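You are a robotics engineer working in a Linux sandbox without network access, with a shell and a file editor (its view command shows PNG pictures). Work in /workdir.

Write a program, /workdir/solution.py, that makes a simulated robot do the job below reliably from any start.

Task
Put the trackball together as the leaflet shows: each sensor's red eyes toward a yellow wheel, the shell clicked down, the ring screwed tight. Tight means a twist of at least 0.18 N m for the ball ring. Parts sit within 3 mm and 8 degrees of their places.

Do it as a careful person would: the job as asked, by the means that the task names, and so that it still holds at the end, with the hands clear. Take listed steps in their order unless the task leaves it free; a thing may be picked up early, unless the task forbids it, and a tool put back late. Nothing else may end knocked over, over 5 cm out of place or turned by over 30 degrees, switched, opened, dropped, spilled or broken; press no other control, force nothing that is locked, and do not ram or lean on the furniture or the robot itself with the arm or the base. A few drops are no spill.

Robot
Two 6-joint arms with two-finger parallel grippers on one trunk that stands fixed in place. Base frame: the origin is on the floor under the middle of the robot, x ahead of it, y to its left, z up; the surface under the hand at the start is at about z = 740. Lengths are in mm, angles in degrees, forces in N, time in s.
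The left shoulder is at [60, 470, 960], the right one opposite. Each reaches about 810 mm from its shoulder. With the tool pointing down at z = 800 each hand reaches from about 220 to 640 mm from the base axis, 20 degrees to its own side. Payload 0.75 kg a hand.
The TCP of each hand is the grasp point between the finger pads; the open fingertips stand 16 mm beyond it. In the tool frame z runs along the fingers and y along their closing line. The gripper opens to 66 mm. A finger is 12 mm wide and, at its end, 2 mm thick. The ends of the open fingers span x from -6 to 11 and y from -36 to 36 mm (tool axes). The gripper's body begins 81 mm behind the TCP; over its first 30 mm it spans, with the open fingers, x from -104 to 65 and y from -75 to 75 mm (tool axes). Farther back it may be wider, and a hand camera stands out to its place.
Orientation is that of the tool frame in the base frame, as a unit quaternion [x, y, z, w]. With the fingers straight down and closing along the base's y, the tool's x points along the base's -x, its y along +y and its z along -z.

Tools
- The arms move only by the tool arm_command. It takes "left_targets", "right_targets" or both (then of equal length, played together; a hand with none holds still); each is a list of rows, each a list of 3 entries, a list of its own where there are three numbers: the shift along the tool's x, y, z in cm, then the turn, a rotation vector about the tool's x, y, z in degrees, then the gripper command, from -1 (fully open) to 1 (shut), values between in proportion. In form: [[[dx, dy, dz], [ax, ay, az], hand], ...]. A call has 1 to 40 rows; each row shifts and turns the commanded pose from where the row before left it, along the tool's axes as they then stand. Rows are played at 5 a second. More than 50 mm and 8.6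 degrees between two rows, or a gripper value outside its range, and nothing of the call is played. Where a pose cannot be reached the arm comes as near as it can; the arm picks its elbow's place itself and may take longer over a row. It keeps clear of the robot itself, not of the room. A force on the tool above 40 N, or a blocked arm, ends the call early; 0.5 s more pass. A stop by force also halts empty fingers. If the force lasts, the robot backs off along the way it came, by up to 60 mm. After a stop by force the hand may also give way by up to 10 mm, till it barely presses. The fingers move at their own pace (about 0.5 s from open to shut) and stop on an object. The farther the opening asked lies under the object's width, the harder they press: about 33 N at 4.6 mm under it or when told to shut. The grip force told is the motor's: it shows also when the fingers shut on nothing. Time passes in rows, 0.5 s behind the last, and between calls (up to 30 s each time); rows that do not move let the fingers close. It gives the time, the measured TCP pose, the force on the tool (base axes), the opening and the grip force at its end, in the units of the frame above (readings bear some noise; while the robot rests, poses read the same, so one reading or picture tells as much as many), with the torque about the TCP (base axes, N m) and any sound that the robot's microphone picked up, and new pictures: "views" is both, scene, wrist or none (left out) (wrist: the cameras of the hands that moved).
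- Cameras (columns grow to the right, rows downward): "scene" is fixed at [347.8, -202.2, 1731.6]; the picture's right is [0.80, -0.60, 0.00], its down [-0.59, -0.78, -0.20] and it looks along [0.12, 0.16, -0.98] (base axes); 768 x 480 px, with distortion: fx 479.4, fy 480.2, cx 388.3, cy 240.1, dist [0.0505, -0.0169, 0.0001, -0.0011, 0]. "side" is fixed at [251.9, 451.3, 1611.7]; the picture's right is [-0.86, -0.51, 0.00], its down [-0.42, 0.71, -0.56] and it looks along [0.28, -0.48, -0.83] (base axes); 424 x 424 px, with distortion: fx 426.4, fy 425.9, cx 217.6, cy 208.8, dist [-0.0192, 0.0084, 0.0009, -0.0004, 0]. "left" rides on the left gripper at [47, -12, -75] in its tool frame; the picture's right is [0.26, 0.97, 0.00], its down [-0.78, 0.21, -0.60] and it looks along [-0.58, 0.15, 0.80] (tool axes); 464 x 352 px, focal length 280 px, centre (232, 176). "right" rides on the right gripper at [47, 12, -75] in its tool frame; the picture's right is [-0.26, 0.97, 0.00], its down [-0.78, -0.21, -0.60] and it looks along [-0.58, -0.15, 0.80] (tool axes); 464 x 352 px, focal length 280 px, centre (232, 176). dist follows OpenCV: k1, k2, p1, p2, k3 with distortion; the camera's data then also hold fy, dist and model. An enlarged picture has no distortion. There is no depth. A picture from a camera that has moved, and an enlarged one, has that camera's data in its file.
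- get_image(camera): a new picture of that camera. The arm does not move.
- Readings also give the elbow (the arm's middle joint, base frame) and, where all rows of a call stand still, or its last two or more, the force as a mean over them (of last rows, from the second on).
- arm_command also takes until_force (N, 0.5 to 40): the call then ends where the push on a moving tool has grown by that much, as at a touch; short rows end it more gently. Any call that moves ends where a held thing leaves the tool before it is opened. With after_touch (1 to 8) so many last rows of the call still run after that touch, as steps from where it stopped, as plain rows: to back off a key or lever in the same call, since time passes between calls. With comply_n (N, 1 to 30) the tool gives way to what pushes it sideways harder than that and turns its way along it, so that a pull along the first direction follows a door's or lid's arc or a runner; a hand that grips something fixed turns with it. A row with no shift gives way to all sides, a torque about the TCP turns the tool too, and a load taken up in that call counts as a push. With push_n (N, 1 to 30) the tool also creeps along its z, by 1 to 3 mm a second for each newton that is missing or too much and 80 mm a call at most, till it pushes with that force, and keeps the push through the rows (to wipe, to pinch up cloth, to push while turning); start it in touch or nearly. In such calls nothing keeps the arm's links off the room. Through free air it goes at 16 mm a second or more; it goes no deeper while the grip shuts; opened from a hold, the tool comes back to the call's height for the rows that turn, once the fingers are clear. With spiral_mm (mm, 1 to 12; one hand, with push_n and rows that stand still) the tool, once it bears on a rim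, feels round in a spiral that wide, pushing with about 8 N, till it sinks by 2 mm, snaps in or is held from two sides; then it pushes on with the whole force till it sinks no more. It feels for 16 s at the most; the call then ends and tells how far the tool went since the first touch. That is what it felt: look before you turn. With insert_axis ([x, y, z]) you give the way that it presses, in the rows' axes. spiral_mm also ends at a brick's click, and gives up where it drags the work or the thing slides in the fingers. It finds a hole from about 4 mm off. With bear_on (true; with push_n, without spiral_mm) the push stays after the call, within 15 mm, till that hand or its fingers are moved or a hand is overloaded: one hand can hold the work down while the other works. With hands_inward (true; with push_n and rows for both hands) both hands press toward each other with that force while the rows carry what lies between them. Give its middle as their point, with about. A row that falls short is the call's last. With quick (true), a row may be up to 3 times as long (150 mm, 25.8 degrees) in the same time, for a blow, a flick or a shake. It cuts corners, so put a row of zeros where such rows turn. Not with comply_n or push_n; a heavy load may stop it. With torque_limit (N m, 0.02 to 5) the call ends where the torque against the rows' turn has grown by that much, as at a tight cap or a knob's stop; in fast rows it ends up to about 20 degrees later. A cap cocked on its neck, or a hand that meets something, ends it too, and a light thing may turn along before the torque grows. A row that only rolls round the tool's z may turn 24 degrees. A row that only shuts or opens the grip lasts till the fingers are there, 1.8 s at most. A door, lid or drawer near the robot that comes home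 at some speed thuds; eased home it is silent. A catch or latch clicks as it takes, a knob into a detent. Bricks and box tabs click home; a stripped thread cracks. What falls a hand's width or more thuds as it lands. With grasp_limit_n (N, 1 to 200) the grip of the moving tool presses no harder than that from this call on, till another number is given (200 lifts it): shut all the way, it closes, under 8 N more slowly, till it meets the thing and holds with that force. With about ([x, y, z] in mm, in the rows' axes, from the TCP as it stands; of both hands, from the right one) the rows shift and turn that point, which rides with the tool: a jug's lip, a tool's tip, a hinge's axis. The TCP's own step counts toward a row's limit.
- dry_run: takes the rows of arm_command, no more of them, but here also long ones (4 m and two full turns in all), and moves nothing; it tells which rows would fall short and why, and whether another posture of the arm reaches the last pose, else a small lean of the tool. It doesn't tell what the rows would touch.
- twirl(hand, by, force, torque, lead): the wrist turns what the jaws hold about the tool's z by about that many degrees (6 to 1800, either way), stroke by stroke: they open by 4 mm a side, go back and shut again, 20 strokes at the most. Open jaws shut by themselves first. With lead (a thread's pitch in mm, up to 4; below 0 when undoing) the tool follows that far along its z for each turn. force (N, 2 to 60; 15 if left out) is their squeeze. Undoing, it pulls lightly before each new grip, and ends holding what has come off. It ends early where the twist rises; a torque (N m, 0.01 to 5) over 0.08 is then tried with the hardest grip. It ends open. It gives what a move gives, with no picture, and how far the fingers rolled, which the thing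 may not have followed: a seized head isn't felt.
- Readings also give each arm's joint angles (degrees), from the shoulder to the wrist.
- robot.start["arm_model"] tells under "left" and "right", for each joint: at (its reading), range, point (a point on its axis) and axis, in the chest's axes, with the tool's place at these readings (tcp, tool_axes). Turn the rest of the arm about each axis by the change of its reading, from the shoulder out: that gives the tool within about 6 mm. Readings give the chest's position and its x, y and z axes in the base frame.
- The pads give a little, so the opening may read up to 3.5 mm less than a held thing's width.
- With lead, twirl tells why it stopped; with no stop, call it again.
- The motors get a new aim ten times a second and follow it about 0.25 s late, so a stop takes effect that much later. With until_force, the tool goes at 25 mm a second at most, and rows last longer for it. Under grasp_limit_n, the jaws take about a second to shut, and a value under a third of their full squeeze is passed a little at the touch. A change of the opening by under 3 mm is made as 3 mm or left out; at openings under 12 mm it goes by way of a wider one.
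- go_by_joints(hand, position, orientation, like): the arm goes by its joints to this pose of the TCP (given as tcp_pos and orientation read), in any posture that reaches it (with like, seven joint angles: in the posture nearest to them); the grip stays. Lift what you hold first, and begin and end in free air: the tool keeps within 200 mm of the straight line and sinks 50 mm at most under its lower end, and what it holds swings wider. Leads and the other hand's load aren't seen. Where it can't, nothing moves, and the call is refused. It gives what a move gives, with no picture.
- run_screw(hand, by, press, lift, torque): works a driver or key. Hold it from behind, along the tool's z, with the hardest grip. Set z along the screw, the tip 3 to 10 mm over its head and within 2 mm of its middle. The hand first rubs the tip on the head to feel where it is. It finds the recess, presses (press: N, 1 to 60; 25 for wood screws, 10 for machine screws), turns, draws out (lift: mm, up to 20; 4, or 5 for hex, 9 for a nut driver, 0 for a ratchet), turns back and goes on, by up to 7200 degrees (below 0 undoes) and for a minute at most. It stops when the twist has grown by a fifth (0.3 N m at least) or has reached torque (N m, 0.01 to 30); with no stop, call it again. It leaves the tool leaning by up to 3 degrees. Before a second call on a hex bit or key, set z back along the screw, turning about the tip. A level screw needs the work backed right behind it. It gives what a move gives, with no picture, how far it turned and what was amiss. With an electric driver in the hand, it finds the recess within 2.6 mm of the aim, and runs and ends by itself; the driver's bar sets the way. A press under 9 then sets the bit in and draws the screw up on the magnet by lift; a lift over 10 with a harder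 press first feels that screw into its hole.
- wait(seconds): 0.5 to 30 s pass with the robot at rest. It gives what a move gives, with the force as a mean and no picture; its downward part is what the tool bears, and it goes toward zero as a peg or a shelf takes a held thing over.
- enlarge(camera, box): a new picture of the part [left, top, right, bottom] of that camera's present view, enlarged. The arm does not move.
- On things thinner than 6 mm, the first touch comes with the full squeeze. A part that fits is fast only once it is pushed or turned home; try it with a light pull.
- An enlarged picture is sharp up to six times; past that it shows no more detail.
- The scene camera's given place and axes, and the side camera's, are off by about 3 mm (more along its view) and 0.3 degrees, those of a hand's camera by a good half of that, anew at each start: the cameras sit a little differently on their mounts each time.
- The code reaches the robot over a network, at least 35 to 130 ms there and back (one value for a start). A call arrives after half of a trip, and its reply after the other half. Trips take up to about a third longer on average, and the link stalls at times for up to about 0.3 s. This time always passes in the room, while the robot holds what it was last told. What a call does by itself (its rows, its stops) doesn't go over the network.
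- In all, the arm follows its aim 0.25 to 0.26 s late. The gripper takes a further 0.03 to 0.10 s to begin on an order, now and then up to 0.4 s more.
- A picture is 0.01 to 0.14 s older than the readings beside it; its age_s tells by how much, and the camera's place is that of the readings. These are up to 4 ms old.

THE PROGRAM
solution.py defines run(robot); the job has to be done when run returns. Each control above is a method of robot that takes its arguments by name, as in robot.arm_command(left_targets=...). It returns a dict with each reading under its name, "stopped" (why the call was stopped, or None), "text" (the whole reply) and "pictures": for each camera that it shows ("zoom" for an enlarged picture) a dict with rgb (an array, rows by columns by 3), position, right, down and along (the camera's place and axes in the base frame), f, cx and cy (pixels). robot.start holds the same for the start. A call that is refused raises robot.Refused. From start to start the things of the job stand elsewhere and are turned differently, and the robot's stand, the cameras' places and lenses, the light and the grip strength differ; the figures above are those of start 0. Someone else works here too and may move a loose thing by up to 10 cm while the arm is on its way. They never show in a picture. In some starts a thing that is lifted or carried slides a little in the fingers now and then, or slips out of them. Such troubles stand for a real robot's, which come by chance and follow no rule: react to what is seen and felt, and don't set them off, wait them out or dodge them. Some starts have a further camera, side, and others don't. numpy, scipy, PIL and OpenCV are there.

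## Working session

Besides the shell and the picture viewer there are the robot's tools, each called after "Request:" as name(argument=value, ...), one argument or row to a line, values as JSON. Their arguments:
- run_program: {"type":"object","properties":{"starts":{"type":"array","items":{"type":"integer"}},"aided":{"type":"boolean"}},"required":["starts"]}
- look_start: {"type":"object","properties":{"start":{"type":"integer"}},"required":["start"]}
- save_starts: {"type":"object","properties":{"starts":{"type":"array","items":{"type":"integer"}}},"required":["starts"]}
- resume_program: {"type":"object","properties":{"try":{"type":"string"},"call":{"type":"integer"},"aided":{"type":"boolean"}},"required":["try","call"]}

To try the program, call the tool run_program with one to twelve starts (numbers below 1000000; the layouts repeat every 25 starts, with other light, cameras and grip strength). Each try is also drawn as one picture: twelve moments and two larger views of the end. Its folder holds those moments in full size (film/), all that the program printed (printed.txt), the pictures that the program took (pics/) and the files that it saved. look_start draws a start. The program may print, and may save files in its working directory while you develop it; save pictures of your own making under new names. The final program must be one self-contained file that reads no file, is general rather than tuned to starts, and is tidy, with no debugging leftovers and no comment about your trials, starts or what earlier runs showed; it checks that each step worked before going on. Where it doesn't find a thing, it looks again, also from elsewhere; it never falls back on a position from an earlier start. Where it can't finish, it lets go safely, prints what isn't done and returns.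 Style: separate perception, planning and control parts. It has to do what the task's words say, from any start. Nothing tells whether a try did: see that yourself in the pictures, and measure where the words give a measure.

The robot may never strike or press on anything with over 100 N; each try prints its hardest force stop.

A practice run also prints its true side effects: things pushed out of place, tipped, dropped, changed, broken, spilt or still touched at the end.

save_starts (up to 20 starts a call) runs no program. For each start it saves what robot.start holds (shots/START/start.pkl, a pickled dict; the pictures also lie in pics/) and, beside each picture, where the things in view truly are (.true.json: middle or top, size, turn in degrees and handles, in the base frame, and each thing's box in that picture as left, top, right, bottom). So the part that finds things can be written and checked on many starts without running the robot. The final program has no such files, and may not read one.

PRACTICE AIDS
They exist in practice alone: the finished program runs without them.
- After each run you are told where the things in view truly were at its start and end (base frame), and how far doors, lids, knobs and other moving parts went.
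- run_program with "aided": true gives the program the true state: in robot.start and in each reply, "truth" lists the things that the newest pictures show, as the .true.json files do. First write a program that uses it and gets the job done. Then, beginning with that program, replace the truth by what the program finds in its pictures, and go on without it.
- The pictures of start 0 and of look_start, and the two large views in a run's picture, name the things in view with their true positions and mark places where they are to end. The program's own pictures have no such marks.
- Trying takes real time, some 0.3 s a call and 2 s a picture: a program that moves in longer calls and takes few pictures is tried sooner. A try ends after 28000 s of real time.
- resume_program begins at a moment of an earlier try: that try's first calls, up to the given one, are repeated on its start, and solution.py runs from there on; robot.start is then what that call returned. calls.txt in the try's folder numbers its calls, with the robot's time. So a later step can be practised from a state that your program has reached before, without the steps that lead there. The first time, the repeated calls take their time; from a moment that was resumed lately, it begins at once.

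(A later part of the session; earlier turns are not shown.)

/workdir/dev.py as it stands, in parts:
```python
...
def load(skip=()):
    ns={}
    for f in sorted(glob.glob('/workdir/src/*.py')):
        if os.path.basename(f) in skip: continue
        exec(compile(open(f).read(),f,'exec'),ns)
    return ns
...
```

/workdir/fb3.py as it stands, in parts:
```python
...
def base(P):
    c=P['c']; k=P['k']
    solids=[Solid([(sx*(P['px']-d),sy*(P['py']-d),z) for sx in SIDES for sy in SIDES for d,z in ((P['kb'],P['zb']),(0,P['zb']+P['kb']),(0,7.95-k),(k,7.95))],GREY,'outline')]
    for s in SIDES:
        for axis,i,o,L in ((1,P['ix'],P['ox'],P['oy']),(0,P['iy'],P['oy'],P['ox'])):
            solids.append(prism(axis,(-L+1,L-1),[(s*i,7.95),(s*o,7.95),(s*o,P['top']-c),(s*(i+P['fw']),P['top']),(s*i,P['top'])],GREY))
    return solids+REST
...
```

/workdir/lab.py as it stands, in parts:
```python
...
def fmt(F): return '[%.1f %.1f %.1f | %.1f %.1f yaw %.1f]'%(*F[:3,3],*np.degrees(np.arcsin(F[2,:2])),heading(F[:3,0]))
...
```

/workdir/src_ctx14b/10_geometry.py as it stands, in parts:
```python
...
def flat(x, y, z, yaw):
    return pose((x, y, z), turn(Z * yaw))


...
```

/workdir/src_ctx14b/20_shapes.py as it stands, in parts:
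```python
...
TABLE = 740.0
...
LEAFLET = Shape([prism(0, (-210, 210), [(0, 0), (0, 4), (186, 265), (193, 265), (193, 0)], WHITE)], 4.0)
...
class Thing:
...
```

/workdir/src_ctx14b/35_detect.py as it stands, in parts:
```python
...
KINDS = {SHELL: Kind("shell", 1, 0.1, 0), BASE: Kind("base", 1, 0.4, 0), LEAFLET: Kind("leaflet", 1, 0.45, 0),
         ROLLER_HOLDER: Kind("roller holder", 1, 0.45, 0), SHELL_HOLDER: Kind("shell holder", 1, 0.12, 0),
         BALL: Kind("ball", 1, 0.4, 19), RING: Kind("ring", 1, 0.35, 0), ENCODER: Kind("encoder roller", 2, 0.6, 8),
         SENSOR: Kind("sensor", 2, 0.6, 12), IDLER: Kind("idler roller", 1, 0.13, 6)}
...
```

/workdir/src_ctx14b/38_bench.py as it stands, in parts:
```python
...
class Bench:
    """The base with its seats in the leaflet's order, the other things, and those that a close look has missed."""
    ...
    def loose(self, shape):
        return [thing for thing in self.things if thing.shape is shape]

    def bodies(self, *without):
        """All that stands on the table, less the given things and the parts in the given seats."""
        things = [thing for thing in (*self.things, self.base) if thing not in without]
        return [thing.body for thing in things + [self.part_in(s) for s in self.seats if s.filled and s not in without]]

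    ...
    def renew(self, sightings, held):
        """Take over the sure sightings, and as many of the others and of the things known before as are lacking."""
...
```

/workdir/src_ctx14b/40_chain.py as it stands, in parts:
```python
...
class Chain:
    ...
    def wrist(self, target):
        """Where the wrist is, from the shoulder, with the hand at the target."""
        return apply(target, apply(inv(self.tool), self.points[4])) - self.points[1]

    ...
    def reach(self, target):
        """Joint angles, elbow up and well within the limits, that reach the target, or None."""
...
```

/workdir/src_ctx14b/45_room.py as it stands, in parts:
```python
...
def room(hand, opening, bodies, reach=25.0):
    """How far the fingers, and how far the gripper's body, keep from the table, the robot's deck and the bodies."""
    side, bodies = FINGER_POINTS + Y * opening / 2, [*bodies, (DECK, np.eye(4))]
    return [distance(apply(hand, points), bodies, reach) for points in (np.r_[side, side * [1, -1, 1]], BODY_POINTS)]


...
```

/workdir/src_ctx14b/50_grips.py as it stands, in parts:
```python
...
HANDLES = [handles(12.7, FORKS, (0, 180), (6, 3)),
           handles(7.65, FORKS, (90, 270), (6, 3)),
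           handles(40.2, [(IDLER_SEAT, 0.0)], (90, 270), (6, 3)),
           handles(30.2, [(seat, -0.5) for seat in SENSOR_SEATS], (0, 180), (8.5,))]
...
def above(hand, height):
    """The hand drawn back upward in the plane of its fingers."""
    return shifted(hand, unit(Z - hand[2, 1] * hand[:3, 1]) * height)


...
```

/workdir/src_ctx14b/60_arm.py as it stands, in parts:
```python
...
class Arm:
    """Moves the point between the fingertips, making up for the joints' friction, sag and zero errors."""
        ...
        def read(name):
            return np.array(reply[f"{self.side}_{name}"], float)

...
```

```bash
cd /workdir && cat src/60_arm.py; cat tp5.py; cat lab.py; ls runs | tail -30
```

```text
# ----------------------------------------------------------------------------- control: one arm

SLACK = np.array([0.31, 0.66, 0.42, 0.07, 0.08, 0.23])
AIM_SCATTER = np.array([0.11, 0.16, 0.23, 0.13, 0.22, 0.19])
STIFFNESS = np.radians([45.0, 150.0, 170.0, 10.0, 37.0, 10.0]) * 1000
ZERO_SPREAD = np.array([0.7, 0.7, 1.0, 1.5, 2.0, 2.0])
ZERO_DRIFT = np.array([0.1, 0.15, 0.15, 0.3, 0.3, 0.3])
FULL_OPENING = 66.0
TRANSIT = TABLE + 105
NO_FORCE = np.zeros(3)


class Setback(Exception):
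    """A step did not go as planned; the job looks again and retries."""


class Arm:
    """Moves the point between the fingertips, making up for the joints' friction, sag and zero errors."""

    def __init__(self, robot, side, listener):
        start = robot.start
        self.robot, self.side, self.sign, self.listener = robot, side, 1 if side == "left" else -1, listener
        chest = pose(start["chest position"], Rotation.from_matrix(np.array(start["chest axes"]).T).as_matrix())
        self.chain = Chain(start["arm_model"][side], chest)
        self.home = pose((120, 230 * self.sign, 950), DOWN)
        self.zero_error, self.zero_spread = np.zeros(6), np.diag(ZERO_SPREAD ** 2)
        self.sag = np.array([0.0, 0.32, -0.55, 0.0, -0.08, 0.0])
        self.sag_spread = np.square([0.03, 0.15, 0.15, 0.04, 0.05, 0.05])
        self.take(start)
        self.aim, self.learnt_at, self.asked = self.hand, self.joints, FULL_OPENING
        lens = apply(inv(self.hand), start["pictures"][side]["position"])
        self.mount = pose(lens, turn(Z * -15 * self.sign) @ turn(Y * -36.65) @ turn(Z * 90))
        self.calibrated = self.oriented = False
        self.load = self.handling = None

    def take(self, reply):
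        def read(name):
            return np.array(reply[f"{self.side}_{name}"], float)

        reading = pose(read("tcp_pos"), Rotation.from_quat(read("orientation")).as_matrix()) @ TIP
        rough = read("joint angles")[JOINTS]
        exact = self.chain.inverse(reading, rough)
        self.joints = rough if exact is None else exact
        self.opening, self.twist = float(read("gripper_width")), -read("wrist_torque") @ reading[:3, 2]
        self.force = read("ft_force")
        self.listener.hear(reply["text"])
        CLOCK[0] = reply["time_s"]  #dev
        if "heard" in reply["text"]: log('   SOUND', [l for l in reply['text'].splitlines() if 'heard' in l][:2])  #dev

    def call(self, control, **arguments):
        try:
            reply = control(**arguments)
        except self.robot.Refused as refusal:
            raise Setback(f"a move of the {self.side} arm was refused: {refusal}") from refusal
        self.take(reply)
        if reply["stopped"]:
            self.aim = self.chain.forward(self.joints)
            raise Setback(f"the {self.side} arm was {reply['stopped']}")
        if "out of reach" in reply["text"]:
            log(reply["text"])  #dev
            self.aim = self.aim_for(self.joints)
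            raise Setback(f"the {self.side} arm fell short")

    @property
    def hand(self):
        return self.chain.forward(self.joints + self.zero_error)

    @property
    def rolled(self):
        """The last joint's angle, counted about the tool's z."""
        return self.joints[5] * self.chain.roll_sign

    @property
    def carried(self):
        """The load where it is now."""
        return Thing(self.load.shape, self.hand @ self.load.frame)

    def learn_errors(self, seen, known, doubt):
        """Revise the joints' zero errors by a thing seen at one pose and known, within doubt, to be at another.

        Returns the seen pose as the revised hand has it.
        """
        held = inv(self.hand) @ seen
        drift = ZERO_DRIFT * min(1.0, 0.15 + np.abs(self.joints - self.learnt_at).max() / 40)
        self.zero_spread += np.diag(drift ** 2)
        _, points, axes = self.chain.links(self.joints + self.zero_error)
        effect = np.r_[np.radians(np.cross(axes, seen[:3, 3] - points)).T, axes.T]
        miss = np.r_[known[:3, 3] - seen[:3, 3], turn_of(known[:3, :3] @ seen[:3, :3].T)]
        spread = effect @ self.zero_spread @ effect.T + np.diag(np.square(doubt))
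        gain = self.zero_spread @ effect.T @ np.linalg.inv(spread)
        self.zero_error = self.zero_error + gain @ miss
        self.zero_spread -= gain @ effect @ self.zero_spread
        self.learnt_at = self.joints
        return self.hand @ held

    def doubt_errors(self):
        self.zero_spread, self.oriented = np.diag(ZERO_SPREAD ** 2), False

    def send(self, steps):
        """Play (shift, turn) steps of the TCP, rounded as the robot rounds them, and keep track of the aim."""
        grip = float(np.clip(1 - 2 * self.asked / FULL_OPENING, -1, 1))
        for first in range(0, len(steps), 40):
            rows = []
            for shift, spin in steps[first:first + 40]:
                self.aim = stepped(self.aim, shift, spin)
                rows.append([(shift / 10).round(2).tolist(), spin.tolist(), grip])
            self.call(self.robot.arm_command, **{f"{self.side}_targets": rows})

    def play(self, aims):
        here, steps = self.aim, []
        for aim in aims:
            distance, twist = gap(here @ inv(TIP), aim @ inv(TIP))
            for left in range(int(max(distance / 45, twist / 8.3)) + 1, 0, -1):
                change = TIP @ inv(here) @ blend(here, aim, 1 / left) @ inv(TIP)
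                steps.append((change[:3, 3].round(1), turn_of(change[:3, :3]).round(1)))
                here = stepped(here, *steps[-1])
        self.send(steps)

    def aim_for(self, readings, way=0.0, force=NO_FORCE):
        """The aim that holds the joints at these readings while they go that way and the hand exerts that force."""
        tool, jacobian = self.chain.jacobian(readings)
        lever = np.linalg.norm((apply(tool, -110 * Z) - self.chain.points[1])[:2])
        lead = way * SLACK + jacobian[:3].T @ force * np.degrees(1) / STIFFNESS
        return self.chain.forward(readings + self.sag + lead - 0.00315 * lever * np.eye(6)[1])

    def follow(self, *legs, force=NO_FORCE, onward=None):
        """Run through legs of true joint angles; returns how far each joint ends short, and whether it moved.

        On the last leg the joints take up their slack toward the change of angles that is to follow, if one is given.
        """
        here, aims, moved = self.joints, [], False
        for leg in legs:
            readings = np.array(leg) - self.zero_error
            ways = np.clip(np.diff(np.r_[[here], readings], axis=0) * len(leg) / 0.06, -1, 1)
            moved |= np.abs(ways[-1]) > 0.9
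            if leg is legs[-1] and onward is not None:
                ways[:] = np.clip(onward / 0.08, -1, 1)
            aims += [self.aim_for(joints, way, force) for joints, way in zip([here, *readings], [ways[0], *ways])]
            aims.append(aims[-1])
            self.sag_spread += (AIM_SCATTER / 3) ** 2 * min(1.0, 0.1 + np.abs(readings[-1] - here).max() / 40)
            here = readings[-1]
        self.play(aims)
        return here - self.joints, moved

    def follow_freely(self, *legs, onward=None):
        """Follow legs through free air, and learn the joints' sag from where they end."""
        short, moved = self.follow(*legs, onward=onward)
        gain = moved * self.sag_spread / (self.sag_spread + AIM_SCATTER ** 2)
        self.sag += gain * np.clip(short, -1.0, 1.0)
        self.sag_spread *= 1 - gain

    def line(self, start, end, step):
        """True joint angles along a straight line, easing in and out."""
        distance, twist = gap(start, end)
        leg = [self.joints + self.zero_error]
        for share in eased(int(max(distance / step, twist / 4)) + 1, 0.5):
            leg.append(self.chain.inverse(blend(start, end, share), leg[-1]))
            if leg[-1] is None:
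                raise Setback(f"the {self.side} arm cannot reach")
        return leg[1:]

    def glide(self, target, step=6.0):
        self.follow_freely(self.line(self.hand, target, step))

    def reachable(self, target):
        hand = self.chain.leaning(target)
        if hand is None:
            raise Setback(f"the {self.side} arm cannot reach")
        return hand

    def back_off(self, height, step):
        self.glide(self.reachable(above(self.hand, height)), step)

    def raised(self, hand):
        return self.reachable(shifted(hand, Z * max(0.0, TRANSIT - hand[2, 3])))

    def rise(self):
        if self.hand[2, 3] < TRANSIT - 8:
            self.glide(self.raised(self.hand), 9.0)

    def swing(self, target):
        """Go by the joints, at a height between those of both ends."""
        start, end = self.joints + self.zero_error, self.chain.reach(target)
        distance, twist = gap(self.hand, target)
        leg = []
        for share in eased(int(max(distance / 26, twist / 4.7, *np.abs(end - start) / (4, 4, 4, 4, 4, 5))) + 2, 0.7):
            joints = start + (end - start) * share
            hand = self.chain.forward(joints)
            hand[2, 3] = self.hand[2, 3] + (target[2, 3] - self.hand[2, 3]) * share
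            levelled = self.chain.inverse(hand, joints)
            leg.append(joints if levelled is None else levelled)
        self.follow_freely(leg)

    def travel(self, target):
        """Go to a pose in free air; unless it is near, go up, across and down."""
        target = self.reachable(target)
        far = np.linalg.norm((target - self.hand)[:2, 3]) > 35
        if far or np.abs(self.chain.reach(target) - self.joints).max() > 40:
            self.rise()
            self.swing(self.raised(target))
        if gap(self.hand, target)[0] > 4 or not far:
            self.glide(target, 8.0)

    def park(self):
        if gap(self.hand, self.home)[0] > 40:
            self.rise()
            self.swing(self.home)

    def go_home(self):
        """Park by the robot's own joint move, which also makes the aim known."""
        if self.hand[2, 3] < TRANSIT + 55:
            self.park()
        joints = self.chain.reach(self.home)
        aim = self.aim_for(joints - self.zero_error)
        tcp = aim @ inv(TIP)
        self.call(self.robot.go_by_joints, hand=self.side, position=tcp[:3, 3].tolist(),
                  orientation=Rotation.from_matrix(tcp[:3, :3]).as_quat().tolist(),
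                  like=np.insert(joints, 2, 0.0).tolist())
        self.aim = aim

    def settle(self, target, within, way=-Z):
        """Come onto the target along the way that leads on from it, until the hand is that near to it sideways."""
        over = shifted(target, -2.5 * way)
        for tries in range(12):
            last = self.line(over, target, 3.0)
            onward = self.line(target, shifted(target, 12 * way), 12.0)[-1] - last[-1]
            self.follow_freely(self.line(self.hand, over, 3.0), last, onward=onward)
            miss = np.abs(self.hand[:3, 3] - target[:3, 3])
            log('      try', (self.hand - target)[:3, 3], 'q', self.joints, 'dq', self.joints + self.zero_error - last[-1], 'on', onward, 'sag', self.sag, self.force)  #dev
            if max(*miss[:2], miss[2] - 1.0) < within * (1 + max(0, tries - 4) / 4):
                log('   settled', tries + 1, rel(target, self.hand))  #dev
                return
            if self.force[2] > 8.0 and self.hand[2, 3] > target[2, 3] + 1.0:
                break
        raise Setback(f"the {self.side} hand does not come to rest at its place")

    def nudge(self, shift):
        """Shift the aim slowly without turning it, which the arm does most truly."""
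        count = int(np.ceil(np.linalg.norm(shift) / 0.9))
        self.play([shifted(self.aim, shift * (k + 1) / count) for k in range(count)])

    def sink(self, target, way=-Z):
        """Go that way until the hand is level with the target or held up; returns how far it is short."""
        lag = 0.0
        while True:
            short = (target - self.hand)[:3, 3] @ way
            if short < 0.6 or lag > (5.5 if self.force[2] > 5.5 else 10):
                return short
            step = np.clip(short, 1.0, 4.0)
            self.nudge(way * step)
            lag += step - (short - (target - self.hand)[:3, 3] @ way)
            log('      sink', rel(target, self.hand), 'lag %.1f' % lag, self.force)  #dev

    def enclose(self, hand, clear, play):
        """Lower the open fingers from that high to a grip, centred within that play; returns whether they got there."""
        way = (hand - above(hand, 1))[:3, 3]
        for height in (clear, 1.5):
            self.settle(above(hand, height), 0.8, way)
            if self.sink(hand, way) > 3.0:
                return False
            if abs((inv(hand) @ self.hand)[1, 3]) < play:
                break
        return True

    def lean(self, hand, force, rows=3):
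        """Aim so far beyond the given pose that the soft joints press with this force there."""
        readings = self.chain.inverse(hand, self.joints + self.zero_error) - self.zero_error
        way = np.clip(self.chain.jacobian(readings)[1][:3].T @ force * np.degrees(10) / STIFFNESS, -1, 1)
        aim = self.aim_for(readings, way, force)
        self.play([blend(self.aim, aim, min(1.0, (k + 1) / rows)) for k in range(rows + 1)])

    def relax(self):
        self.lean(self.hand, NO_FORCE, 2)

    def haul(self, path, friction):
        """Drag what the fingers hold through these poses, making up for its friction and for what the hand lags."""
        lag = np.zeros(3)
        for target in path:
            way = unit((target - self.hand)[:3, 3] * [1, 1, 0])
            self.follow(self.line(self.hand, target, 5.0), force=friction * way + lag)
            lag += 0.08 * (target - self.hand)[:3, 3] * [1, 1, 0]
            log('      haul', (target - self.hand)[:3, 3], lag, self.force, self.opening)  #dev
            if np.linalg.norm(lag) > 8:
                raise Setback("the base does not slide")
        self.relax()

    def roll(self, degrees, pace):
        """Turn the last joint alone, by at most pace degrees a row."""
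        count = max(1, int(np.ceil(abs(degrees) / pace)))
        self.send([(np.zeros(3), Z * round(degrees / count, 1))] * count)

    def idle_twist(self):
        """What the twist reads while the empty hand rolls on by a few degrees."""
        readings = []
        for _ in range(3):
            self.roll(2, 2)
            readings.append(self.twist)
        return np.mean(readings)

    def grip(self, opening):
        self.asked = opening
        self.play([self.aim] * 3)

    def let_go(self, opening):
        self.relax()
        self.load = None
        self.grip(opening)


def stepped(aim, shift, spin):
    return aim @ inv(TIP) @ pose(shift, turn(spin)) @ TIP


def eased(count, ease):
    """Shares of a way, from just after 0 to 1, closer together at both ends."""
    shares = (np.arange(count) + 1) / count
    return shares - ease * np.sin(2 * np.pi * shares) / (2 * np.pi)
from lab import *
import sys
BY={v[0]:k for k,v in KINDS.items()}
FOUND=pickle.load(open('found.pkl','rb'))
class Rb: pass
def vangle(grip):
    eye=apply(grip@inv(TIP),(47,0,-75)); s=np.sign(grip[0,0]); return np.degrees(np.arctan2(-s*-eye[0],eye[2]-12))
H=HANDLINGS[SENSOR]; G0=list(H.grips)
def one(s,k,extra):
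    H.grips=sorted([(c+extra*(abs(vangle(g))<16),g) for c,g in G0],key=cost_of)
    rng=np.random.default_rng(s*100+k)
    r=Rb(); r.start=pickle.load(open(f'shots/{s}/start.pkl','rb')); arms=[Arm(r,'left'),Arm(r,'right')]
    b=Bench(); b.renew([(2,Thing(BY[n],f)) for n,f in FOUND[s]],[])
    yaw=rng.uniform(-180,180); neck=WORK_SPOT+np.r_[rng.uniform(-15,20),rng.uniform(-25,25),0]
    b.base.frame=flat(*neck,yaw)@pose((0,-NECK,0))
    b.things=[t for t in b.things if t.shape not in (ENCODER,IDLER)]
    for seat in b.seats[:4]: seat.filled=True
    far=max(b.loose(SENSOR),key=lambda t:t.place[0]); b.things=[t for t in b.things if t.shape is not SENSOR]
    h=b.loose(ROLLER_HOLDER)[0]
    t=Thing(SENSOR,flat(*far.place[:2],762,heading(h.frame[:3,0])+180*(abs(wrap(heading(h.frame[:3,0])-heading(far.frame[:3,0])))>90))@pose(rotation=turn(Y*rng.uniform(0,6))@turn(X*rng.uniform(-1.5,1.5))))
    seat=b.seats[4]
    p=cheapest([plan_fetch(a,t,b,seat,lambda h:0) for a in arms])
    if not p or not p.progress: return None
    return round(vangle(p.grip)),p.cost-extra*(abs(vangle(p.grip))<16),p.arm.side
print(sorted({round(vangle(g)) for c,g in G0}))
R={e:[one(s,k,e) for s in range(25) for k in range(3)] for e in (0,15,40)}
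for e,r in R.items(): print(e,sorted(collections.Counter(x[0] for x in r if x).items()),sum(x is None for x in r),np.percentile([x[1] for x in r if x],[50,90,100]))
for a,b,c in zip(*R.values()):
    if a and abs(a[0])<16: print(a,b,c)
from dev import *
import time
SHAPES={'trackball base':BASE,'encoder roller':ENCODER,'sensor board':SENSOR,'idler roller':IDLER,'trackball shell':SHELL,'ball ring':RING,'tracker ball':BALL,'shell holder':SHELL_HOLDER,'roller holder':ROLLER_HOLDER}
DROP={'trackball base':12,'trackball shell':16,'ball ring':5,'shell holder':14,'roller holder':14}
def truth_things(reply):
    out=[]
    for t in reply['truth'] if isinstance(reply['truth'],list) else reply['truth']['things']:
        if t['name'] in SHAPES or t['name']=='tracker ball':
            c=np.array(t['centre'],float); c[2]-=DROP.get(t['name'],0)
            out.append(Thing(SHAPES.get(t['name']),flat(*c,t['yaw'])))
    return out
N=[0]
def note(tag,view,items=(),others=(),k=1.5):
    N[0]+=1
    cv2.imwrite('dbg_%02d_%s.jpg'%(N[0],tag),draw(view,items,others,k=k,gain=1.3))
    pickle.dump((view.picture,view.frame,[f for s,f in items]),open('dbg_%02d_%s.pkl'%(N[0],tag),'wb'))
def fmt(F): return '[%.1f %.1f %.1f | %.1f %.1f yaw %.1f]'%(*F[:3,3],*np.degrees(np.arcsin(F[2,:2])),heading(F[:3,0]))
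def rel(A,B):
    D=inv(A)@B; return '(%.2f %.2f %.2f | %.1f %.1f %.1f)'%(*D[:3,3],*turn_of(D[:3,:3]))
class Proxy:
    def __init__(s,robot,start): s._r=robot; s.start=start; s.n=0; s.Refused=robot.Refused
    def __getattr__(s,k):
        f=getattr(s._r,k)
        def g(**kw): s.n+=1; return f(**kw)
        return g
def save_ckpt(name,robot,arms,extra):
    robot.wait(seconds=0.5)
    pickle.dump((robot.start,robot.n,[{k:v for k,v in a.__dict__.items() if k not in('robot','chain')} for a in arms],extra),open(f'/workdir/ckpt_{name}.pkl','wb')); print('CKPT',name,'call',robot.n)
def load_ckpt(name,robot):
    start,n,ds,extra=pickle.load(open(f'/workdir/ckpt_{name}.pkl','rb')); robot=Proxy(robot,start); robot.n=n; arms=[]
    for d in ds: a=Arm(robot,d['side']); a.__dict__.update(d); arms.append(a)
    return robot,arms,extra

NS['note']=lambda *a: None
NS['log']=lambda *a: None
057_start312
057_start313
057_start314
057_start315
057_start316
057_start317
057_start318
057_start319
057_start320
057_start321
057_start322
057_start323
059_start315
060_start315
061_start315
062_start315
063_start315
064_start315
065_start324
065_start325
065_start326
065_start327
065_start328
065_start329
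065_start330
065_start331
065_start332
065_start333
065_start334
065_start335
```

```bash
cd /workdir && cat runs/065_start324/log.txt | head -30; cat runs/065_start324/printed.txt | head -30; ls runs/065_start324; cat dev.py | head -40; cat src/20_shapes.py
```

```text
   3 mount left 0.82 (3.69 0.23 -7.12 | 0.1 0.0 -0.1)
   8 mount right 0.88 (2.82 1.07 -1.70 | -0.3 -0.1 0.2)
  10 survey scene shell(468 -132 748;79)3.7 base(524 14 740;-86)2.2 leaflet(686 -49 740;-95)2.1 roller h(516 202 739;-98)1.7 shell ho(506 -199 738;-93)3.3 ball(539 -275 768;0)2.5 ring(435 -275 750;0)1.9 encoder (438 306 748;37)1.7 encoder (535 214 758;-43)1.6 sensor(538 149 762;90)1.7 sensor(465 159 762;90)1.7 idler ro(553 284 746;155)3.6 idler ro(170 333 744;170)0.4
  25   see#1 base r30 s0.25 l0.29 /6 n122 (-14.32 41.58 14.93 | 11.9 9.3 -0.0)
  25 Setback: the base is not where it was.
  35 survey scene shell(468 -132 748;79)3.7 base(585 35 740;-86)2.3 leaflet(686 -43 740;-95)2.1 roller h(516 202 739;-98)1.7 shell ho(506 -199 738;-93)3.3 ball(539 -275 768;-1)2.5 ring(434 -276 748;-4)2.0 encoder (438 306 748;37)1.7 encoder (535 214 758;-43)1.6 sensor(538 149 762;90)1.7 sensor(465 159 762;90)1.7 idler ro(553 284 747;155)3.7
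  35 Setback: the base is out of reach.
  42 survey scene shell(468 -132 748;79)3.7 base(585 35 740;-86)2.3 leaflet(686 -46 740;-95)2.1 roller h(516 203 739;-98)1.7 shell ho(506 -199 738;-93)3.3 ball(540 -274 768;-6)2.5 ring(435 -275 750;1)1.9 encoder (438 306 748;37)1.7 encoder (535 214 757;-43)1.6 sensor(538 149 762;90)1.7 sensor(465 159 762;90)1.7 idler ro(551 281 755;155)3.7
  42 Setback: the base is out of reach.
  49 survey scene shell(468 -132 748;79)3.7 base(585 35 740;-86)2.3 leaflet(686 -46 740;-95)2.1 roller h(516 202 739;-98)1.7 shell ho(506 -199 738;-93)3.3 ball(539 -275 768;3)2.5 ring(434 -275 748;5)2.0 encoder (438 306 748;37)1.7 encoder (535 214 758;-43)1.6 sensor(538 149 762;90)1.7 sensor(465 159 762;90)1.6 idler ro(553 284 747;155)3.6
  49 Setback: the base is out of reach.
  56 survey scene shell(468 -132 748;79)3.7 base(585 35 740;-86)2.3 leaflet(686 -46 740;-95)2.1 roller h(516 202 739;-98)1.7 shell ho(506 -199 738;-93)3.3 ball(539 -275 768;4)2.5 ring(434 -275 749;-6)2.0 encoder (438 306 748;37)1.7 encoder (535 214 757;-43)1.6 sensor(538 149 762;90)1.7 sensor(465 159 762;90)1.7 idler ro(553 284 747;155)3.6
  56 Setback: the base is out of reach.
  63 survey scene shell(468 -132 748;79)3.7 base(585 35 740;-86)2.3 leaflet(686 -46 740;-95)2.1 roller h(516 202 739;-98)1.7 shell ho(506 -199 738;-93)3.3 ball(540 -274 768;-5)2.5 ring(435 -275 750;1)2.0 encoder (438 306 749;37)1.7 encoder (535 214 757;-43)1.6 sensor(538 149 762;90)1.7 sensor(465 159 762;90)1.6 idler ro(553 285 746;155)3.6
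  63 Setback: the base is out of reach.
  70 survey scene shell(468 -132 748;79)3.7 base(585 35 740;-86)2.3 leaflet(686 -49 740;-95)2.1 roller h(516 202 739;-98)1.7 shell ho(506 -199 738;-93)3.3 ball(539 -275 768;0)2.5 ring(435 -275 750;0)2.0 encoder (438 306 748;37)1.7 encoder (535 214 758;-43)1.6 sensor(538 149 762;90)1.7 sensor(465 159 762;90)1.6 idler ro(553 284 747;155)3.6
  70 Setback: the base is out of reach.
  77 survey scene shell(468 -132 748;79)3.7 base(585 35 740;-86)2.3 leaflet(686 -46 740;-95)2.1 roller h(516 203 739;-98)1.7 shell ho(506 -199 738;-93)3.3 ball(539 -275 768;2)2.5 ring(434 -275 748;6)2.0 encoder (438 306 748;37)1.7 encoder (535 214 758;-43)1.6 sensor(538 149 762;90)1.7 sensor(465 159 762;90)1.6 idler ro(551 281 756;155)3.6
  77 Setback: the base is out of reach.
  84 survey scene shell(468 -132 748;79)3.7 base(585 35 740;-86)2.3 leaflet(686 -49 740;-95)2.1 roller h(516 202 739;-98)1.7 shell ho(506 -199 738;-93)3.3 ball(540 -274 768;4)2.5 ring(434 -276 748;-5)2.0 encoder (438 306 748;37)1.7 encoder (535 214 758;-43)1.6 sensor(538 149 762;90)1.7 sensor(465 159 762;90)1.7 idler ro(553 284 747;155)3.6
  84 Setback: the base is out of reach.
  91 survey scene shell(468 -132 748;79)3.7 base(585 35 740;-86)2.3 leaflet(686 -49 740;-95)2.1 roller h(516 203 739;-98)1.7 shell ho(506 -199 738;-93)3.3 ball(539 -275 768;1)2.5 ring(435 -275 750;1)1.9 encoder (438 306 748;37)1.7 encoder (535 214 757;-43)1.6 sensor(538 149 762;90)1.7 sensor(465 159 762;90)1.7 idler ro(551 281 755;155)3.7
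  91 Setback: the base is out of reach.
  98 survey scene shell(468 -132 748;79)3.7 base(585 35 740;-86)2.3 leaflet(686 -46 740;-95)2.1 roller h(516 202 739;-98)1.7 shell ho(506 -199 738;-93)3.3 ball(540 -274 768;-6)2.5 ring(435 -275 750;1)2.0 encoder (438 306 748;37)1.7 encoder (535 214 757;-43)1.6 sensor(538 149 762;90)1.7 sensor(465 159 762;90)1.7 idler ro(553 284 746;155)3.6
  98 Setback: the base is out of reach.
 105 survey scene shell(468 -132 748;79)3.7 base(585 35 740;-86)2.3 leaflet(686 -49 740;-95)2.1 roller h(516 202 739;-98)1.7 shell ho(506 -199 738;-93)3.3 ball(539 -275 768;0)2.5 ring(435 -275 750;1)1.9 encoder (438 306 749;37)1.7 encoder (535 214 758;-43)1.6 sensor(538 149 762;90)1.7 sensor(465 159 762;90)1.7 idler ro(553 284 747;155)3.7
 105 Setback: the base is out of reach.
Setback: the base is not where it was.
Setback: the base is out of reach.
Setback: the base is out of reach.
Setback: the base is out of reach.
Setback: the base is out of reach.
Setback: the base is out of reach.
Setback: the base is out of reach.
Setback: the base is out of reach.
Setback: the base is out of reach.
Setback: the base is out of reach.
Setback: the base is out of reach.
Setback: the base is out of reach.
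Not done: the encoder roller is not fitted; the encoder roller is not fitted; the idler roller is not fitted; the sensor is not fitted; the sensor is not fitted; the shell is not fitted; the ball is not fitted; the ring is not fitted; the shell is not clicked down; the ring is not tight.
calls.txt
film
film.png
log.txt
pics
printed.txt
see_001.pkl
solution.py
# dev helper: exec the source parts into one namespace
import glob,pickle,sys,json,os
def load(skip=()):
    ns={}
    for f in sorted(glob.glob('/workdir/src/*.py')):
        if os.path.basename(f) in skip: continue
        exec(compile(open(f).read(),f,'exec'),ns)
    return ns
NS=load(); globals().update(NS)
np.set_printoptions(suppress=True,precision=2,linewidth=200)
from mont import mont
def draw(view,items,others=(),k=2,gain=1.0,img=None):
    im=view.rgb[...,::-1] if img is None else img
    if gain!=1: im=(255*(im/255.)**(1/gain)).astype(np.uint8)
    im=cv2.resize(im,None,fx=k,fy=k,interpolation=cv2.INTER_CUBIC)
    for shape,frame in items:
        o=Outline(view,shape,frame,others,most=3000)
        if len(o.index)==0: continue
        m=np.abs(o.crossings(frame,3)[0]).min(1)
        for p,mm,st in zip(o.locate(frame)[0],m,o.step):
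            c=(0,255,0) if abs(mm)<1 else (0,0,255)
            cv2.circle(im,tuple(int(x) for x in np.round(((p+.5)*k-.5)*16)),12,c,-1,cv2.LINE_AA,4)
    return im
def refine(make,params,free,groups,rounds=(5,3,3,2),fixed_pose=False,spacing=0.7,slack=(20,20,20,10,10,10),most=1500):
    """groups: list of dict(views, frame, others); fits free params of make(params)->solids"""
    P=dict(params)
    for reach in rounds:
        sh=Shape(make(P),spacing)
        # derivative of sample points by nearest corners
        D=[]
        for n in free:
            Q=dict(P); Q[n]+=1e-3; s2=make(Q); d=[]
            for a,b in zip(sh.solids,s2):
                if not a.trace: continue
                dc=(b.corners-a.corners)/1e-3
                for e0,e1 in a.ends:
                    i0=np.abs(a.corners-e0).sum(1).argmin(); i1=np.abs(a.corners-e1).sum(1).argmin()
                    c=max(1,int(np.linalg.norm(e1-e0)/spacing)); t=((np.arange(c)+.5)/c)[:,None]
                    d.append(dc[i0]*(1-t)+dc[i1]*t)
            D.append(np.concatenate(d))
# ----------------------------------------------------------------------------- the shapes of the things

INK, BLACK, RUBBER, GREY, STEEL = (25, 25, 27), (32, 32, 34), (55, 56, 60), (85, 88, 94), (150, 150, 150)
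WHITE, CREAM, BUTTON, YELLOW, TAN = (222, 220, 210), (225, 215, 185), (130, 130, 132), (220, 165, 40), (200, 170, 110)
GREEN, RED, BLUE, SKY, SLATE = (35, 115, 60), (190, 45, 42), (45, 75, 135), (120, 170, 205), (75, 110, 145)

TABLE = 740.0
PLATE = 10.0
TIP = pose((2.3, 0.0, 18.0))
SIDES = (-1, 1)


def finger(side, opening):
    inner = opening / 2
    wedge = [(x, side * (inner + y), z) for x, z in ((4.83, 0.0), (-4.83, -0.6)) for y in (-0.05, 1.85)]
    wedge += [(x, side * (inner + y), -80) for x, y in ((21.0, 7.6), (-34.3, 8.2), (20.6, 37.5), (-34.3, 37.5))]
    knuckle = prism(1, (side * (inner + 7), side * (inner + 28)), circle(11.5, 12) + (13.75, -66.6), INK, None)
    return [Solid(wedge, INK), knuckle]


def fingers(opening):
    return Shape(finger(-1, opening) + finger(1, opening))


def cradles(spans, end, floor, axis, colour):
    """Two forks and two end walls for an axle along x."""
    seat, top, solids = axis - 3.1, axis + 3.5, []
    for span in spans:
        solids.append(block(span, (-6.35, 6.35), (floor, seat), colour))
        for s in SIDES:
            prong = [(s * 3.26, seat), (s * 6.35, seat), (s * 6.35, top), (s * 4.53, top), (s * 3.26, top - 2)]
            solids.append(prism(0, span, prong, colour))
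    for s in SIDES:
        wall = [(s * (end + x), z) for x, z in ((0, floor), (2.1, floor), (2.1, top), (1.16, top), (0, top - 2.1))]
        solids.append(prism(1, (-6.35, 6.35), wall, colour))
    return solids


def encoder_cradles(floor, axis, colour):
    return cradles([(-16.1, -10.95), (20.95, 26.55)], 26.5, floor, axis, colour)


def idler_cradles(floor, axis, colour):
    return cradles([(-18.05, -12.45), (12.45, 18.05)], 18.0, floor, axis, colour)


def slot(inner, outer, zs, bevel, colour):
    """A pocket for a board that stands across x; inner and outer are half sizes."""
    solids = []
    for s, axis in itertools.product(SIDES, (0, 1)):
        a, b, reach = s * inner[axis], s * outer[axis], outer[1 - axis]
        outline = [(a, zs[0]), (b, zs[0]), (b, zs[1]), (a + s * bevel, zs[1]), (a, zs[1] - bevel)]
        solids.append(prism(1 - axis, (-reach, reach), outline, colour))
    return solids


def placed(solids, frame):
    return [solid.moved(frame) for solid in solids]


# Places in the base's frame: its origin is on the table, the circuit board with the switches lies toward -y.
NECK = 12.5
ENCODER_SEATS = [flat(-13.1, 34.55, 20, 0), flat(21.93, -0.48, 20, 90)]
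IDLER_SEAT = flat(-15.6, -2.98, 20, -45)
SENSOR_SEATS = [seat @ pose((-32.62, 0, 0)) for seat in ENCODER_SEATS]
SHELL_SEAT = pose((0, 0, 8))
SHELL_TOP = 35.1
BALL_SEAT = pose((0, NECK, 31))
RING_SEAT = pose((0, NECK, 38))
RING_TRAVEL = 3.0

# Places in the roller holder's frame.
SENSOR_STANDS = [pose((50.5, y, 22)) for y in (31.8, -42.5)]


def base_solids():
    layers = ((2.6, 0), (0, 2.6), (0, 6.75), (1.2, 7.95))
    plate = [(*corner, z) for inset, z in layers for corner in spots(SIDES, SIDES) * (55 - inset, 67.4 - inset)]
    solids = [Solid(plate, GREY, "outline")]
    for s in SIDES:
        solids.append(prism(1, (-63.1, 63.1), [(s * 49.55, 7.95), (s * 51.85, 7.95), (s * 49.55, 13.75)], GREY))
        solids.append(prism(0, (-50.8, 50.8), [(s * 62.08, 7.95), (s * 64.15, 7.95), (s * 62.08, 13.75)], GREY))
        solids.append(block((s * 18.5, s * 31.45), (-53.35, -47.5), (9.6, 15.85), BLACK))
        solids.append(block((s * 23.4, s * 26.55), (-51.5, -49.35), (15.85, 17.2), RED))
    solids.append(block((-42, 42), (-58.4, -42.45), (7.95, 9.6), GREEN))
    solids.append(block((-9, 9), (-53.6, -47.25), (9.6, 12.6), BLACK))
    for seat in ENCODER_SEATS:
        solids += placed(encoder_cradles(-12.05, 0, WHITE), seat)
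    for seat in SENSOR_SEATS:
        solids += placed(slot((0.85, 12.15), (3.82, 15.12), (-12.05, -4.07), 1.11, BLACK), seat)
    return solids + placed(idler_cradles(-12.05, 0, WHITE), IDLER_SEAT)


def shell_solids():
    neck = tube(19.7, 22.8, (24.4, 32.2), CREAM) + tube(21, 31, (25, 27.1), CREAM, 12, None)
    solids = placed(neck, pose((0, NECK, 0)))
    for s in SIDES:
        solids.append(block((s * 5.35, s * 45), (-60.35, -39), (27.1, 30.05), BUTTON))
        solids.append(block((s * 21, s * 55), (-67.5, 67.5), (25, 27.1), CREAM))
        solids.append(block((-21, 21), (NECK + s * 21, s * 67.5), (25, 27.1), CREAM))
        solids.append(block((s * 52.5, s * 55), (-67.5, 67.5), (0, 25), CREAM))
        solids.append(block((-52.5, 52.5), (s * 65, s * 67.5), (0, 25), CREAM))
    return solids


def holder_solids(half_width):
    xs = (-half_width, half_width)
    return [block(xs, (-85, 85), (0, PLATE), SKY), block(xs, (81, 85), (PLATE, 28), SKY)]


def roller_holder_solids():
    solids = holder_solids(85) + placed(idler_cradles(10, 23, SLATE), pose((-38.6, -54.6, 0)))
    for y in (44.7, -2.4):
        solids += placed(encoder_cradles(10, 23, SLATE), pose((-38.6, y, 0)))
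    for stand in SENSOR_STANDS:
        solids += placed(slot((0.85, 12.15), (4.1, 15.6), (-12, -4.9), 0.95, SLATE), stand)
    return solids


def rod(span, radius, bevel, colour):
    rings = [(span[0], radius - bevel), (span[0] + bevel, radius), (span[1] - bevel, radius), (span[1], radius - bevel)]
    return Solid([(x, *point) for x, size in rings for point in circle(size, 32)], colour, "outline")


def sphere(radius, colour):
    latitudes = np.radians(np.arange(-84, 85, 12))
    return Solid([(*point, radius * np.sin(a)) for a in latitudes for point in circle(radius * np.cos(a), 30)], colour)


def sensor_solids():
    """The board with its solder pads on both faces, and the block with the two eyes, which look along x."""
    def dot(x, height, middle, radius, colour):
        return Solid([(x, *point) for point in circle(radius, 8) + middle] + [(x + height, *middle)], colour)

    pads = [(-6.18, 7.51), (-4.44, 5.74), (4.1, 7.27), (-1.57, 2.6), (8.66, 2.55), (-8.62, -1.45), (-9.25, -4.55),
            (4.28, -3.32), (-0.53, -6.08), (-2.88, -7.5), (1.75, -7.43), (5.97, -8.74), (9.5, -5.15)]
    solids = [block((-0.8, 0.8), (-12, 12), (-12, 12), GREEN), block((0.8, 4.6), (-5.9, 5.9), (5.05, 11.3), BLACK)]
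    solids += [dot(4.6, 0.4, (s * 3.0, 7.8), 2.05, RED) for s in SIDES]
    return solids + [dot(s * 0.8, s * 0.02, pad, 0.59, TAN) for s in SIDES for pad in pads]


BASE = Shape(base_solids(), 0.7)
ENCODER = Shape([rod((-26, 26), 3.04, 0.8, STEEL), rod((-9.4, 19), 6, 0.75, RUBBER),
                 prism(0, (-22.52, -19.86), circle(10.02, 40), YELLOW)], 0.4)
IDLER = Shape([rod((-17.5, 17.5), 3, 0.8, STEEL), rod((-11.1, 11.1), 6.07, 0.8, STEEL)], 0.4)
SENSOR, BARE_SENSOR = Shape(sensor_solids(), 0.4), Shape(sensor_solids()[:2])
SHELL = Shape(shell_solids(), 0.8)
BALL = Shape([sphere(19.05, RED)], 1.0)
RING = Shape(tube(17.33, 26, (6, 10), BLUE, 48) + tube(23, 26.6, (0, 8.3), BLUE, 24, None), 0.5)
ROLLER_HOLDER = Shape(roller_holder_solids(), 1.0)
SHELL_HOLDER = Shape(holder_solids(110) + placed(tube(10.5, 14.5, (10, 16), SKY, 16), pose((72, 35, 0))), 1.5)
LEAFLET = Shape([prism(0, (-210, 210), [(0, 0), (0, 4), (186, 265), (193, 265), (193, 0)], WHITE)], 4.0)
DECK = Shape([block((-200, 170), (-650, 650), (0, 815), INK, None)])


class Thing:
    def __init__(self, shape, frame):
        self.shape, self.frame = shape, frame

    @property
    def body(self):
        return self.shape, self.frame

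    @property
    def place(self):
        return self.frame[:3, 3]
```

View /workdir/shots/324/pics/000_scene.png

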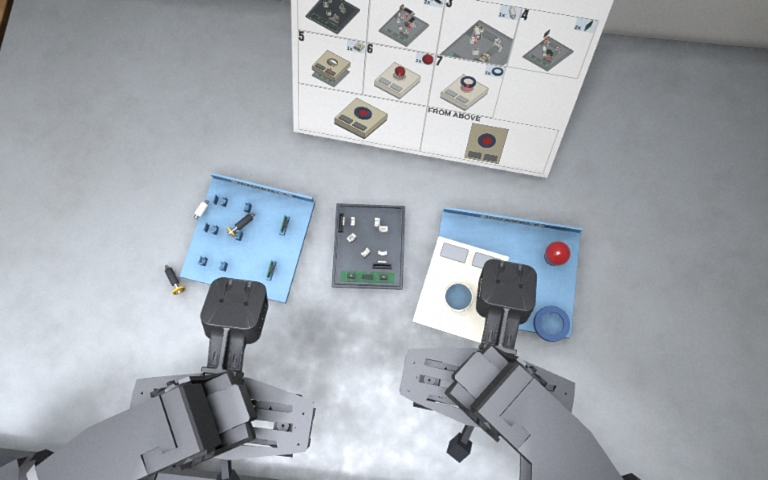

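```bash
cd /workdir && export OMP_NUM_THREADS=1 OPENBLAS_NUM_THREADS=1 && cat > tp6.py <<'EOF'
from lab import *
import sys
BY={v[0]:k for k,v in KINDS.items()}
FOUND=pickle.load(open('found.pkl','rb'))
class Rb: pass
def setup(s,shot=None):
    r=Rb(); r.start=pickle.load(open(f'shots/{shot or s}/start.pkl','rb'))
    b=Bench(); b.renew([(2,Thing(BY[n],f)) for n,f in FOUND[s]],[])
    return [Arm(r,'left',b.catch),Arm(r,'right',b.catch)],b
if __name__=='__main__':
    for s in range(25):
        arms,b=setup(s)
        print(s,fmt(b.base.frame),'leaflet',[fmt(t.frame) for t in b.loose(LEAFLET)], 'sh',arms[0].chain.points[1],arms[1].chain.points[1])
    arms,b=setup(24,324)
    b.base.frame=flat(585,35,TABLE,-86)
    for arm in arms:
        for H in HANDLES:
            rows=[]
            for c,g in H.grips:
                hand=b.base.frame@g
                w=np.linalg.norm(arm.chain.wrist(hand)); w2=np.linalg.norm(arm.chain.wrist(above(hand,35)))
                rows.append((w,w2,c,arm.chain.reach(hand) is not None,*room(above(hand,1.5),H.openings[0],b.bodies())))
            rows.sort()
            print(arm.side,H.width,np.array(rows[:4]))
EOF
python tp6.py
```

```text
0 [449.2 15.4 740.0 | 0.0 0.0 yaw 161.6] leaflet ['[698.0 98.0 740.0 | 0.0 0.0 yaw -85.0]'] sh [ 59.81 470.12 960.  ] [  60.19 -469.88  960.  ]
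1 [489.1 52.0 740.0 | 0.0 0.0 yaw -99.4] leaflet ['[638.0 -73.0 740.0 | 0.0 0.0 yaw -81.0]'] sh [ 60.1 469.9 959.8] [  60.1 -470.1  959.8]
2 [465.4 29.5 740.0 | 0.0 0.0 yaw -86.9] leaflet ['[689.0 -88.0 740.0 | 0.0 0.0 yaw -89.0]'] sh [ 60.  470.1 960. ] [  60.  -469.9  960. ]
3 [512.1 30.3 740.0 | 0.0 0.0 yaw -94.2] leaflet ['[677.0 8.0 740.0 | 0.0 0.0 yaw -99.0]'] sh [ 60. 470. 960.] [  60. -470.  960.]
4 [492.1 -35.7 740.0 | 0.0 0.0 yaw -98.8] leaflet ['[701.0 44.0 740.0 | 0.0 0.0 yaw -87.0]'] sh [ 59.91 470.12 959.8 ] [  60.29 -469.88  959.8 ]
5 [486.8 10.7 740.0 | 0.0 0.0 yaw 9.1] leaflet ['[698.0 137.0 740.0 | 0.0 0.0 yaw -85.0]'] sh [ 59.9 469.9 960. ] [  59.9 -470.1  960. ]
6 [459.1 34.2 740.0 | 0.0 0.0 yaw 111.7] leaflet ['[647.0 -16.0 740.0 | 0.0 0.0 yaw -93.0]'] sh [ 59.9 470.1 960.1] [  59.9 -469.9  960.1]
7 [553.3 -25.7 740.0 | 0.0 0.0 yaw -98.3] leaflet ['[680.0 38.0 740.0 | 0.0 0.0 yaw -93.0]'] sh [ 59.9 470.  959.9] [  59.9 -470.   959.9]
8 [493.9 -25.0 740.0 | 0.0 0.0 yaw 87.0] leaflet ['[707.0 -70.0 740.0 | 0.0 0.0 yaw -89.0]'] sh [ 59.9 470.  960.1] [  59.9 -470.   960.1]
9 [556.3 27.0 740.0 | 0.0 0.0 yaw -102.1] leaflet ['[704.0 -28.0 740.0 | 0.0 0.0 yaw -89.0]'] sh [ 59.71 469.92 960.1 ] [  60.09 -470.08  960.1 ]
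10 [577.3 28.9 740.0 | 0.0 0.0 yaw -35.1] leaflet ['[692.0 107.0 740.0 | 0.0 0.0 yaw -95.0]'] sh [ 60.  469.9 960. ] [  60.  -470.1  960. ]
11 [510.6 30.2 740.0 | 0.0 0.0 yaw -105.9] leaflet ['[650.0 107.0 740.0 | 0.0 0.0 yaw -81.0]'] sh [ 59.9 470.  959.9] [  59.9 -470.   959.9]
12 [548.0 45.0 740.0 | 0.0 0.0 yaw 14.6] leaflet ['[674.0 -28.0 740.0 | 0.0 0.0 yaw -75.0]'] sh [ 60.  470.3 960.1] [  60.  -469.7  960.1]
13 [576.1 -33.2 740.0 | 0.0 0.0 yaw -25.0] leaflet ['[686.0 41.0 740.0 | 0.0 0.0 yaw -87.0]'] sh [ 59.71 470.02 960.  ] [  60.09 -469.98  960.  ]
14 [511.1 18.1 740.0 | 0.0 0.0 yaw -94.8] leaflet ['[671.0 98.0 740.0 | 0.0 0.0 yaw -95.0]'] sh [ 59.9 470.  960.2] [  59.9 -470.   960.2]
15 [478.0 25.1 740.0 | 0.0 0.0 yaw 142.3] leaflet ['[695.0 -16.0 740.0 | 0.0 0.0 yaw -91.0]'] sh [ 60.1 470.  959.9] [  60.1 -470.   959.9]
16 [537.1 44.9 740.0 | 0.0 0.0 yaw -104.6] leaflet ['[680.0 29.0 740.0 | 0.0 0.0 yaw -99.0]'] sh [ 60.1 469.9 960. ] [  60.1 -470.1  960. ]
17 [512.9 34.2 740.0 | 0.0 0.0 yaw 138.9] leaflet ['[617.0 5.0 740.0 | 0.0 0.0 yaw -91.0]'] sh [ 59.9 470.  959.9] [  59.9 -470.   959.9]
18 [528.0 35.4 740.0 | 0.0 0.0 yaw -91.5] leaflet ['[701.0 152.0 740.0 | 0.0 0.0 yaw -91.0]'] sh [ 60.1 470.  960.3] [  60.1 -470.   960.3]
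19 [575.2 -22.4 740.0 | 0.0 0.0 yaw 103.3] leaflet ['[689.0 -112.0 740.0 | 0.0 0.0 yaw -99.0]'] sh [ 59.8 470.1 960. ] [  59.8 -469.9  960. ]
20 [438.0 24.1 740.0 | 0.0 0.0 yaw -171.4] leaflet ['[695.0 -127.0 740.0 | 0.0 0.0 yaw -95.0]'] sh [ 60.1 470.  960.2] [  60.1 -470.   960.2]
21 [450.4 29.1 740.0 | 0.0 0.0 yaw 55.6] leaflet ['[674.0 23.0 740.0 | 0.0 0.0 yaw -99.0]'] sh [ 60.  470.1 960. ] [  60.  -469.9  960. ]
22 [501.6 36.3 740.0 | 0.0 0.0 yaw 118.8] leaflet ['[620.0 104.0 740.0 | 0.0 0.0 yaw -91.0]'] sh [ 60.1 469.9 959.9] [  60.1 -470.1  959.9]
23 [456.1 22.2 740.0 | 0.0 0.0 yaw -86.7] leaflet ['[647.0 41.0 740.0 | 0.0 0.0 yaw -81.0]'] sh [ 60. 470. 960.] [  60. -470.  960.]
24 [525.7 13.4 740.0 | 0.0 0.0 yaw -85.6] leaflet ['[689.0 -46.0 740.0 | 0.0 0.0 yaw -95.0]'] sh [ 60.  470.  960.1] [  60.  -470.   960.1]
left 12.7 [[627.43 626.84  34.2    0.    -0.17  10.56]
 [627.57 626.81  25.2    0.    -0.17  10.56]
 [629.63 629.19  34.2    0.    -0.17  19.84]
 [629.76 629.15  25.2    0.    -0.17  19.84]]
left 7.65 [[539.36 538.67  34.2    0.     3.86   0.62]
 [539.53 538.64  25.2    0.     3.47   2.26]
 [540.88 540.18  34.2    0.     1.52   0.67]
 [541.04 540.16  25.2    0.     1.23   0.54]]
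left 40.2 [[539.87 539.18  34.2    0.     1.5    2.4 ]
 [540.04 539.15  25.2    0.     1.21   1.75]
 [543.46 542.95  34.2    1.     2.21   0.95]
 [543.61 542.9   25.2    1.     1.94   0.85]]
left 30.2 [[593.66 592.71  25.2    0.     0.46  -0.03]
 [595.6  594.81  25.2    0.     0.46  18.97]
 [603.85 603.64  21.     0.     0.46   8.15]
 [605.41 604.47  25.2    0.    -0.7    2.6 ]]
right 12.7 [[591.35 590.72  34.2    0.    -0.58  -0.7 ]
 [591.5  590.69  25.2    0.    -1.03  -0.01]
 [594.93 594.46  34.2    0.     0.36  11.84]
 [595.06 594.42  25.2    0.    -0.89  11.84]]
right 7.65 [[650.57 649.99  34.2    0.    -1.16  22.88]
 [650.71 649.97  25.2    0.    -1.16  19.88]
 [653.2  652.77  34.2    0.    -0.7    9.61]
 [653.32 652.73  25.2    0.    -1.43   6.58]]
right 40.2 [[734.64 735.85   7.     0.     2.63  25.  ]
 [734.68 736.04  16.     0.     3.29  25.  ]
 [734.72 735.57  12.6    0.     2.46  25.  ]
 [734.72 735.72  21.6    0.     2.54  25.  ]]
right 30.2 [[596.5  595.55  25.2    0.     0.46  -0.03]
 [598.92 598.13  25.2    0.     0.46  18.97]
 [608.69 608.48  21.     0.     0.46   8.15]
 [611.42 611.35  21.     0.     0.63  25.  ]]
```

```bash
cd /workdir && grep -l "base is not where" runs/0[45][0-9]_*/printed.txt runs/06*/printed.txt 2>/dev/null | wc -l; for f in runs/0[3-6][0-9]_*/log.txt; do python - "$f" <<'EOF'
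import sys,re
t=open(sys.argv[1]).read()
m=re.findall(r'survey scene.*?base\((-?\d+) (-?\d+) \d+;(-?\d+)\)',t)
if len(m)>=2:
    a,b=[tuple(map(int,x)) for x in m[:2]]
    first_drag=t.find('haul')
    second=t.find('survey scene',t.find('survey scene')+10)
    if (first_drag<0 or second<first_drag) and abs(a[0]-b[0])+abs(a[1]-b[1])>8: print(sys.argv[1],a,b)
EOF
done
```

```text
26
runs/046_start102/log.txt (464, 34, -87) (558, 27, -89)
runs/047_start121/log.txt (449, 33, 56) (388, 53, 50)
runs/047_start135/log.txt (574, 31, -35) (528, 1, -34)
runs/047_start143/log.txt (529, 31, -91) (436, 55, -91)
runs/048_start154/log.txt (496, -29, -99) (443, -15, -100)
runs/048_start157/log.txt (549, -21, -98) (471, -37, -98)
runs/050_start157/log.txt (549, -21, -98) (463, -38, -91)
runs/057_start312/log.txt (550, 41, 14) (488, 24, 14)
runs/057_start315/log.txt (473, 30, 142) (571, 15, 144)
runs/057_start323/log.txt (460, 24, -87) (547, 17, -89)
runs/065_start324/log.txt (524, 14, -86) (585, 35, -86)
runs/065_start327/log.txt (468, 27, -87) (409, 62, -92)
runs/065_start328/log.txt (505, 36, -94) (410, 27, -90)
runs/065_start335/log.txt (582, 29, -35) (575, 22, -28)
```

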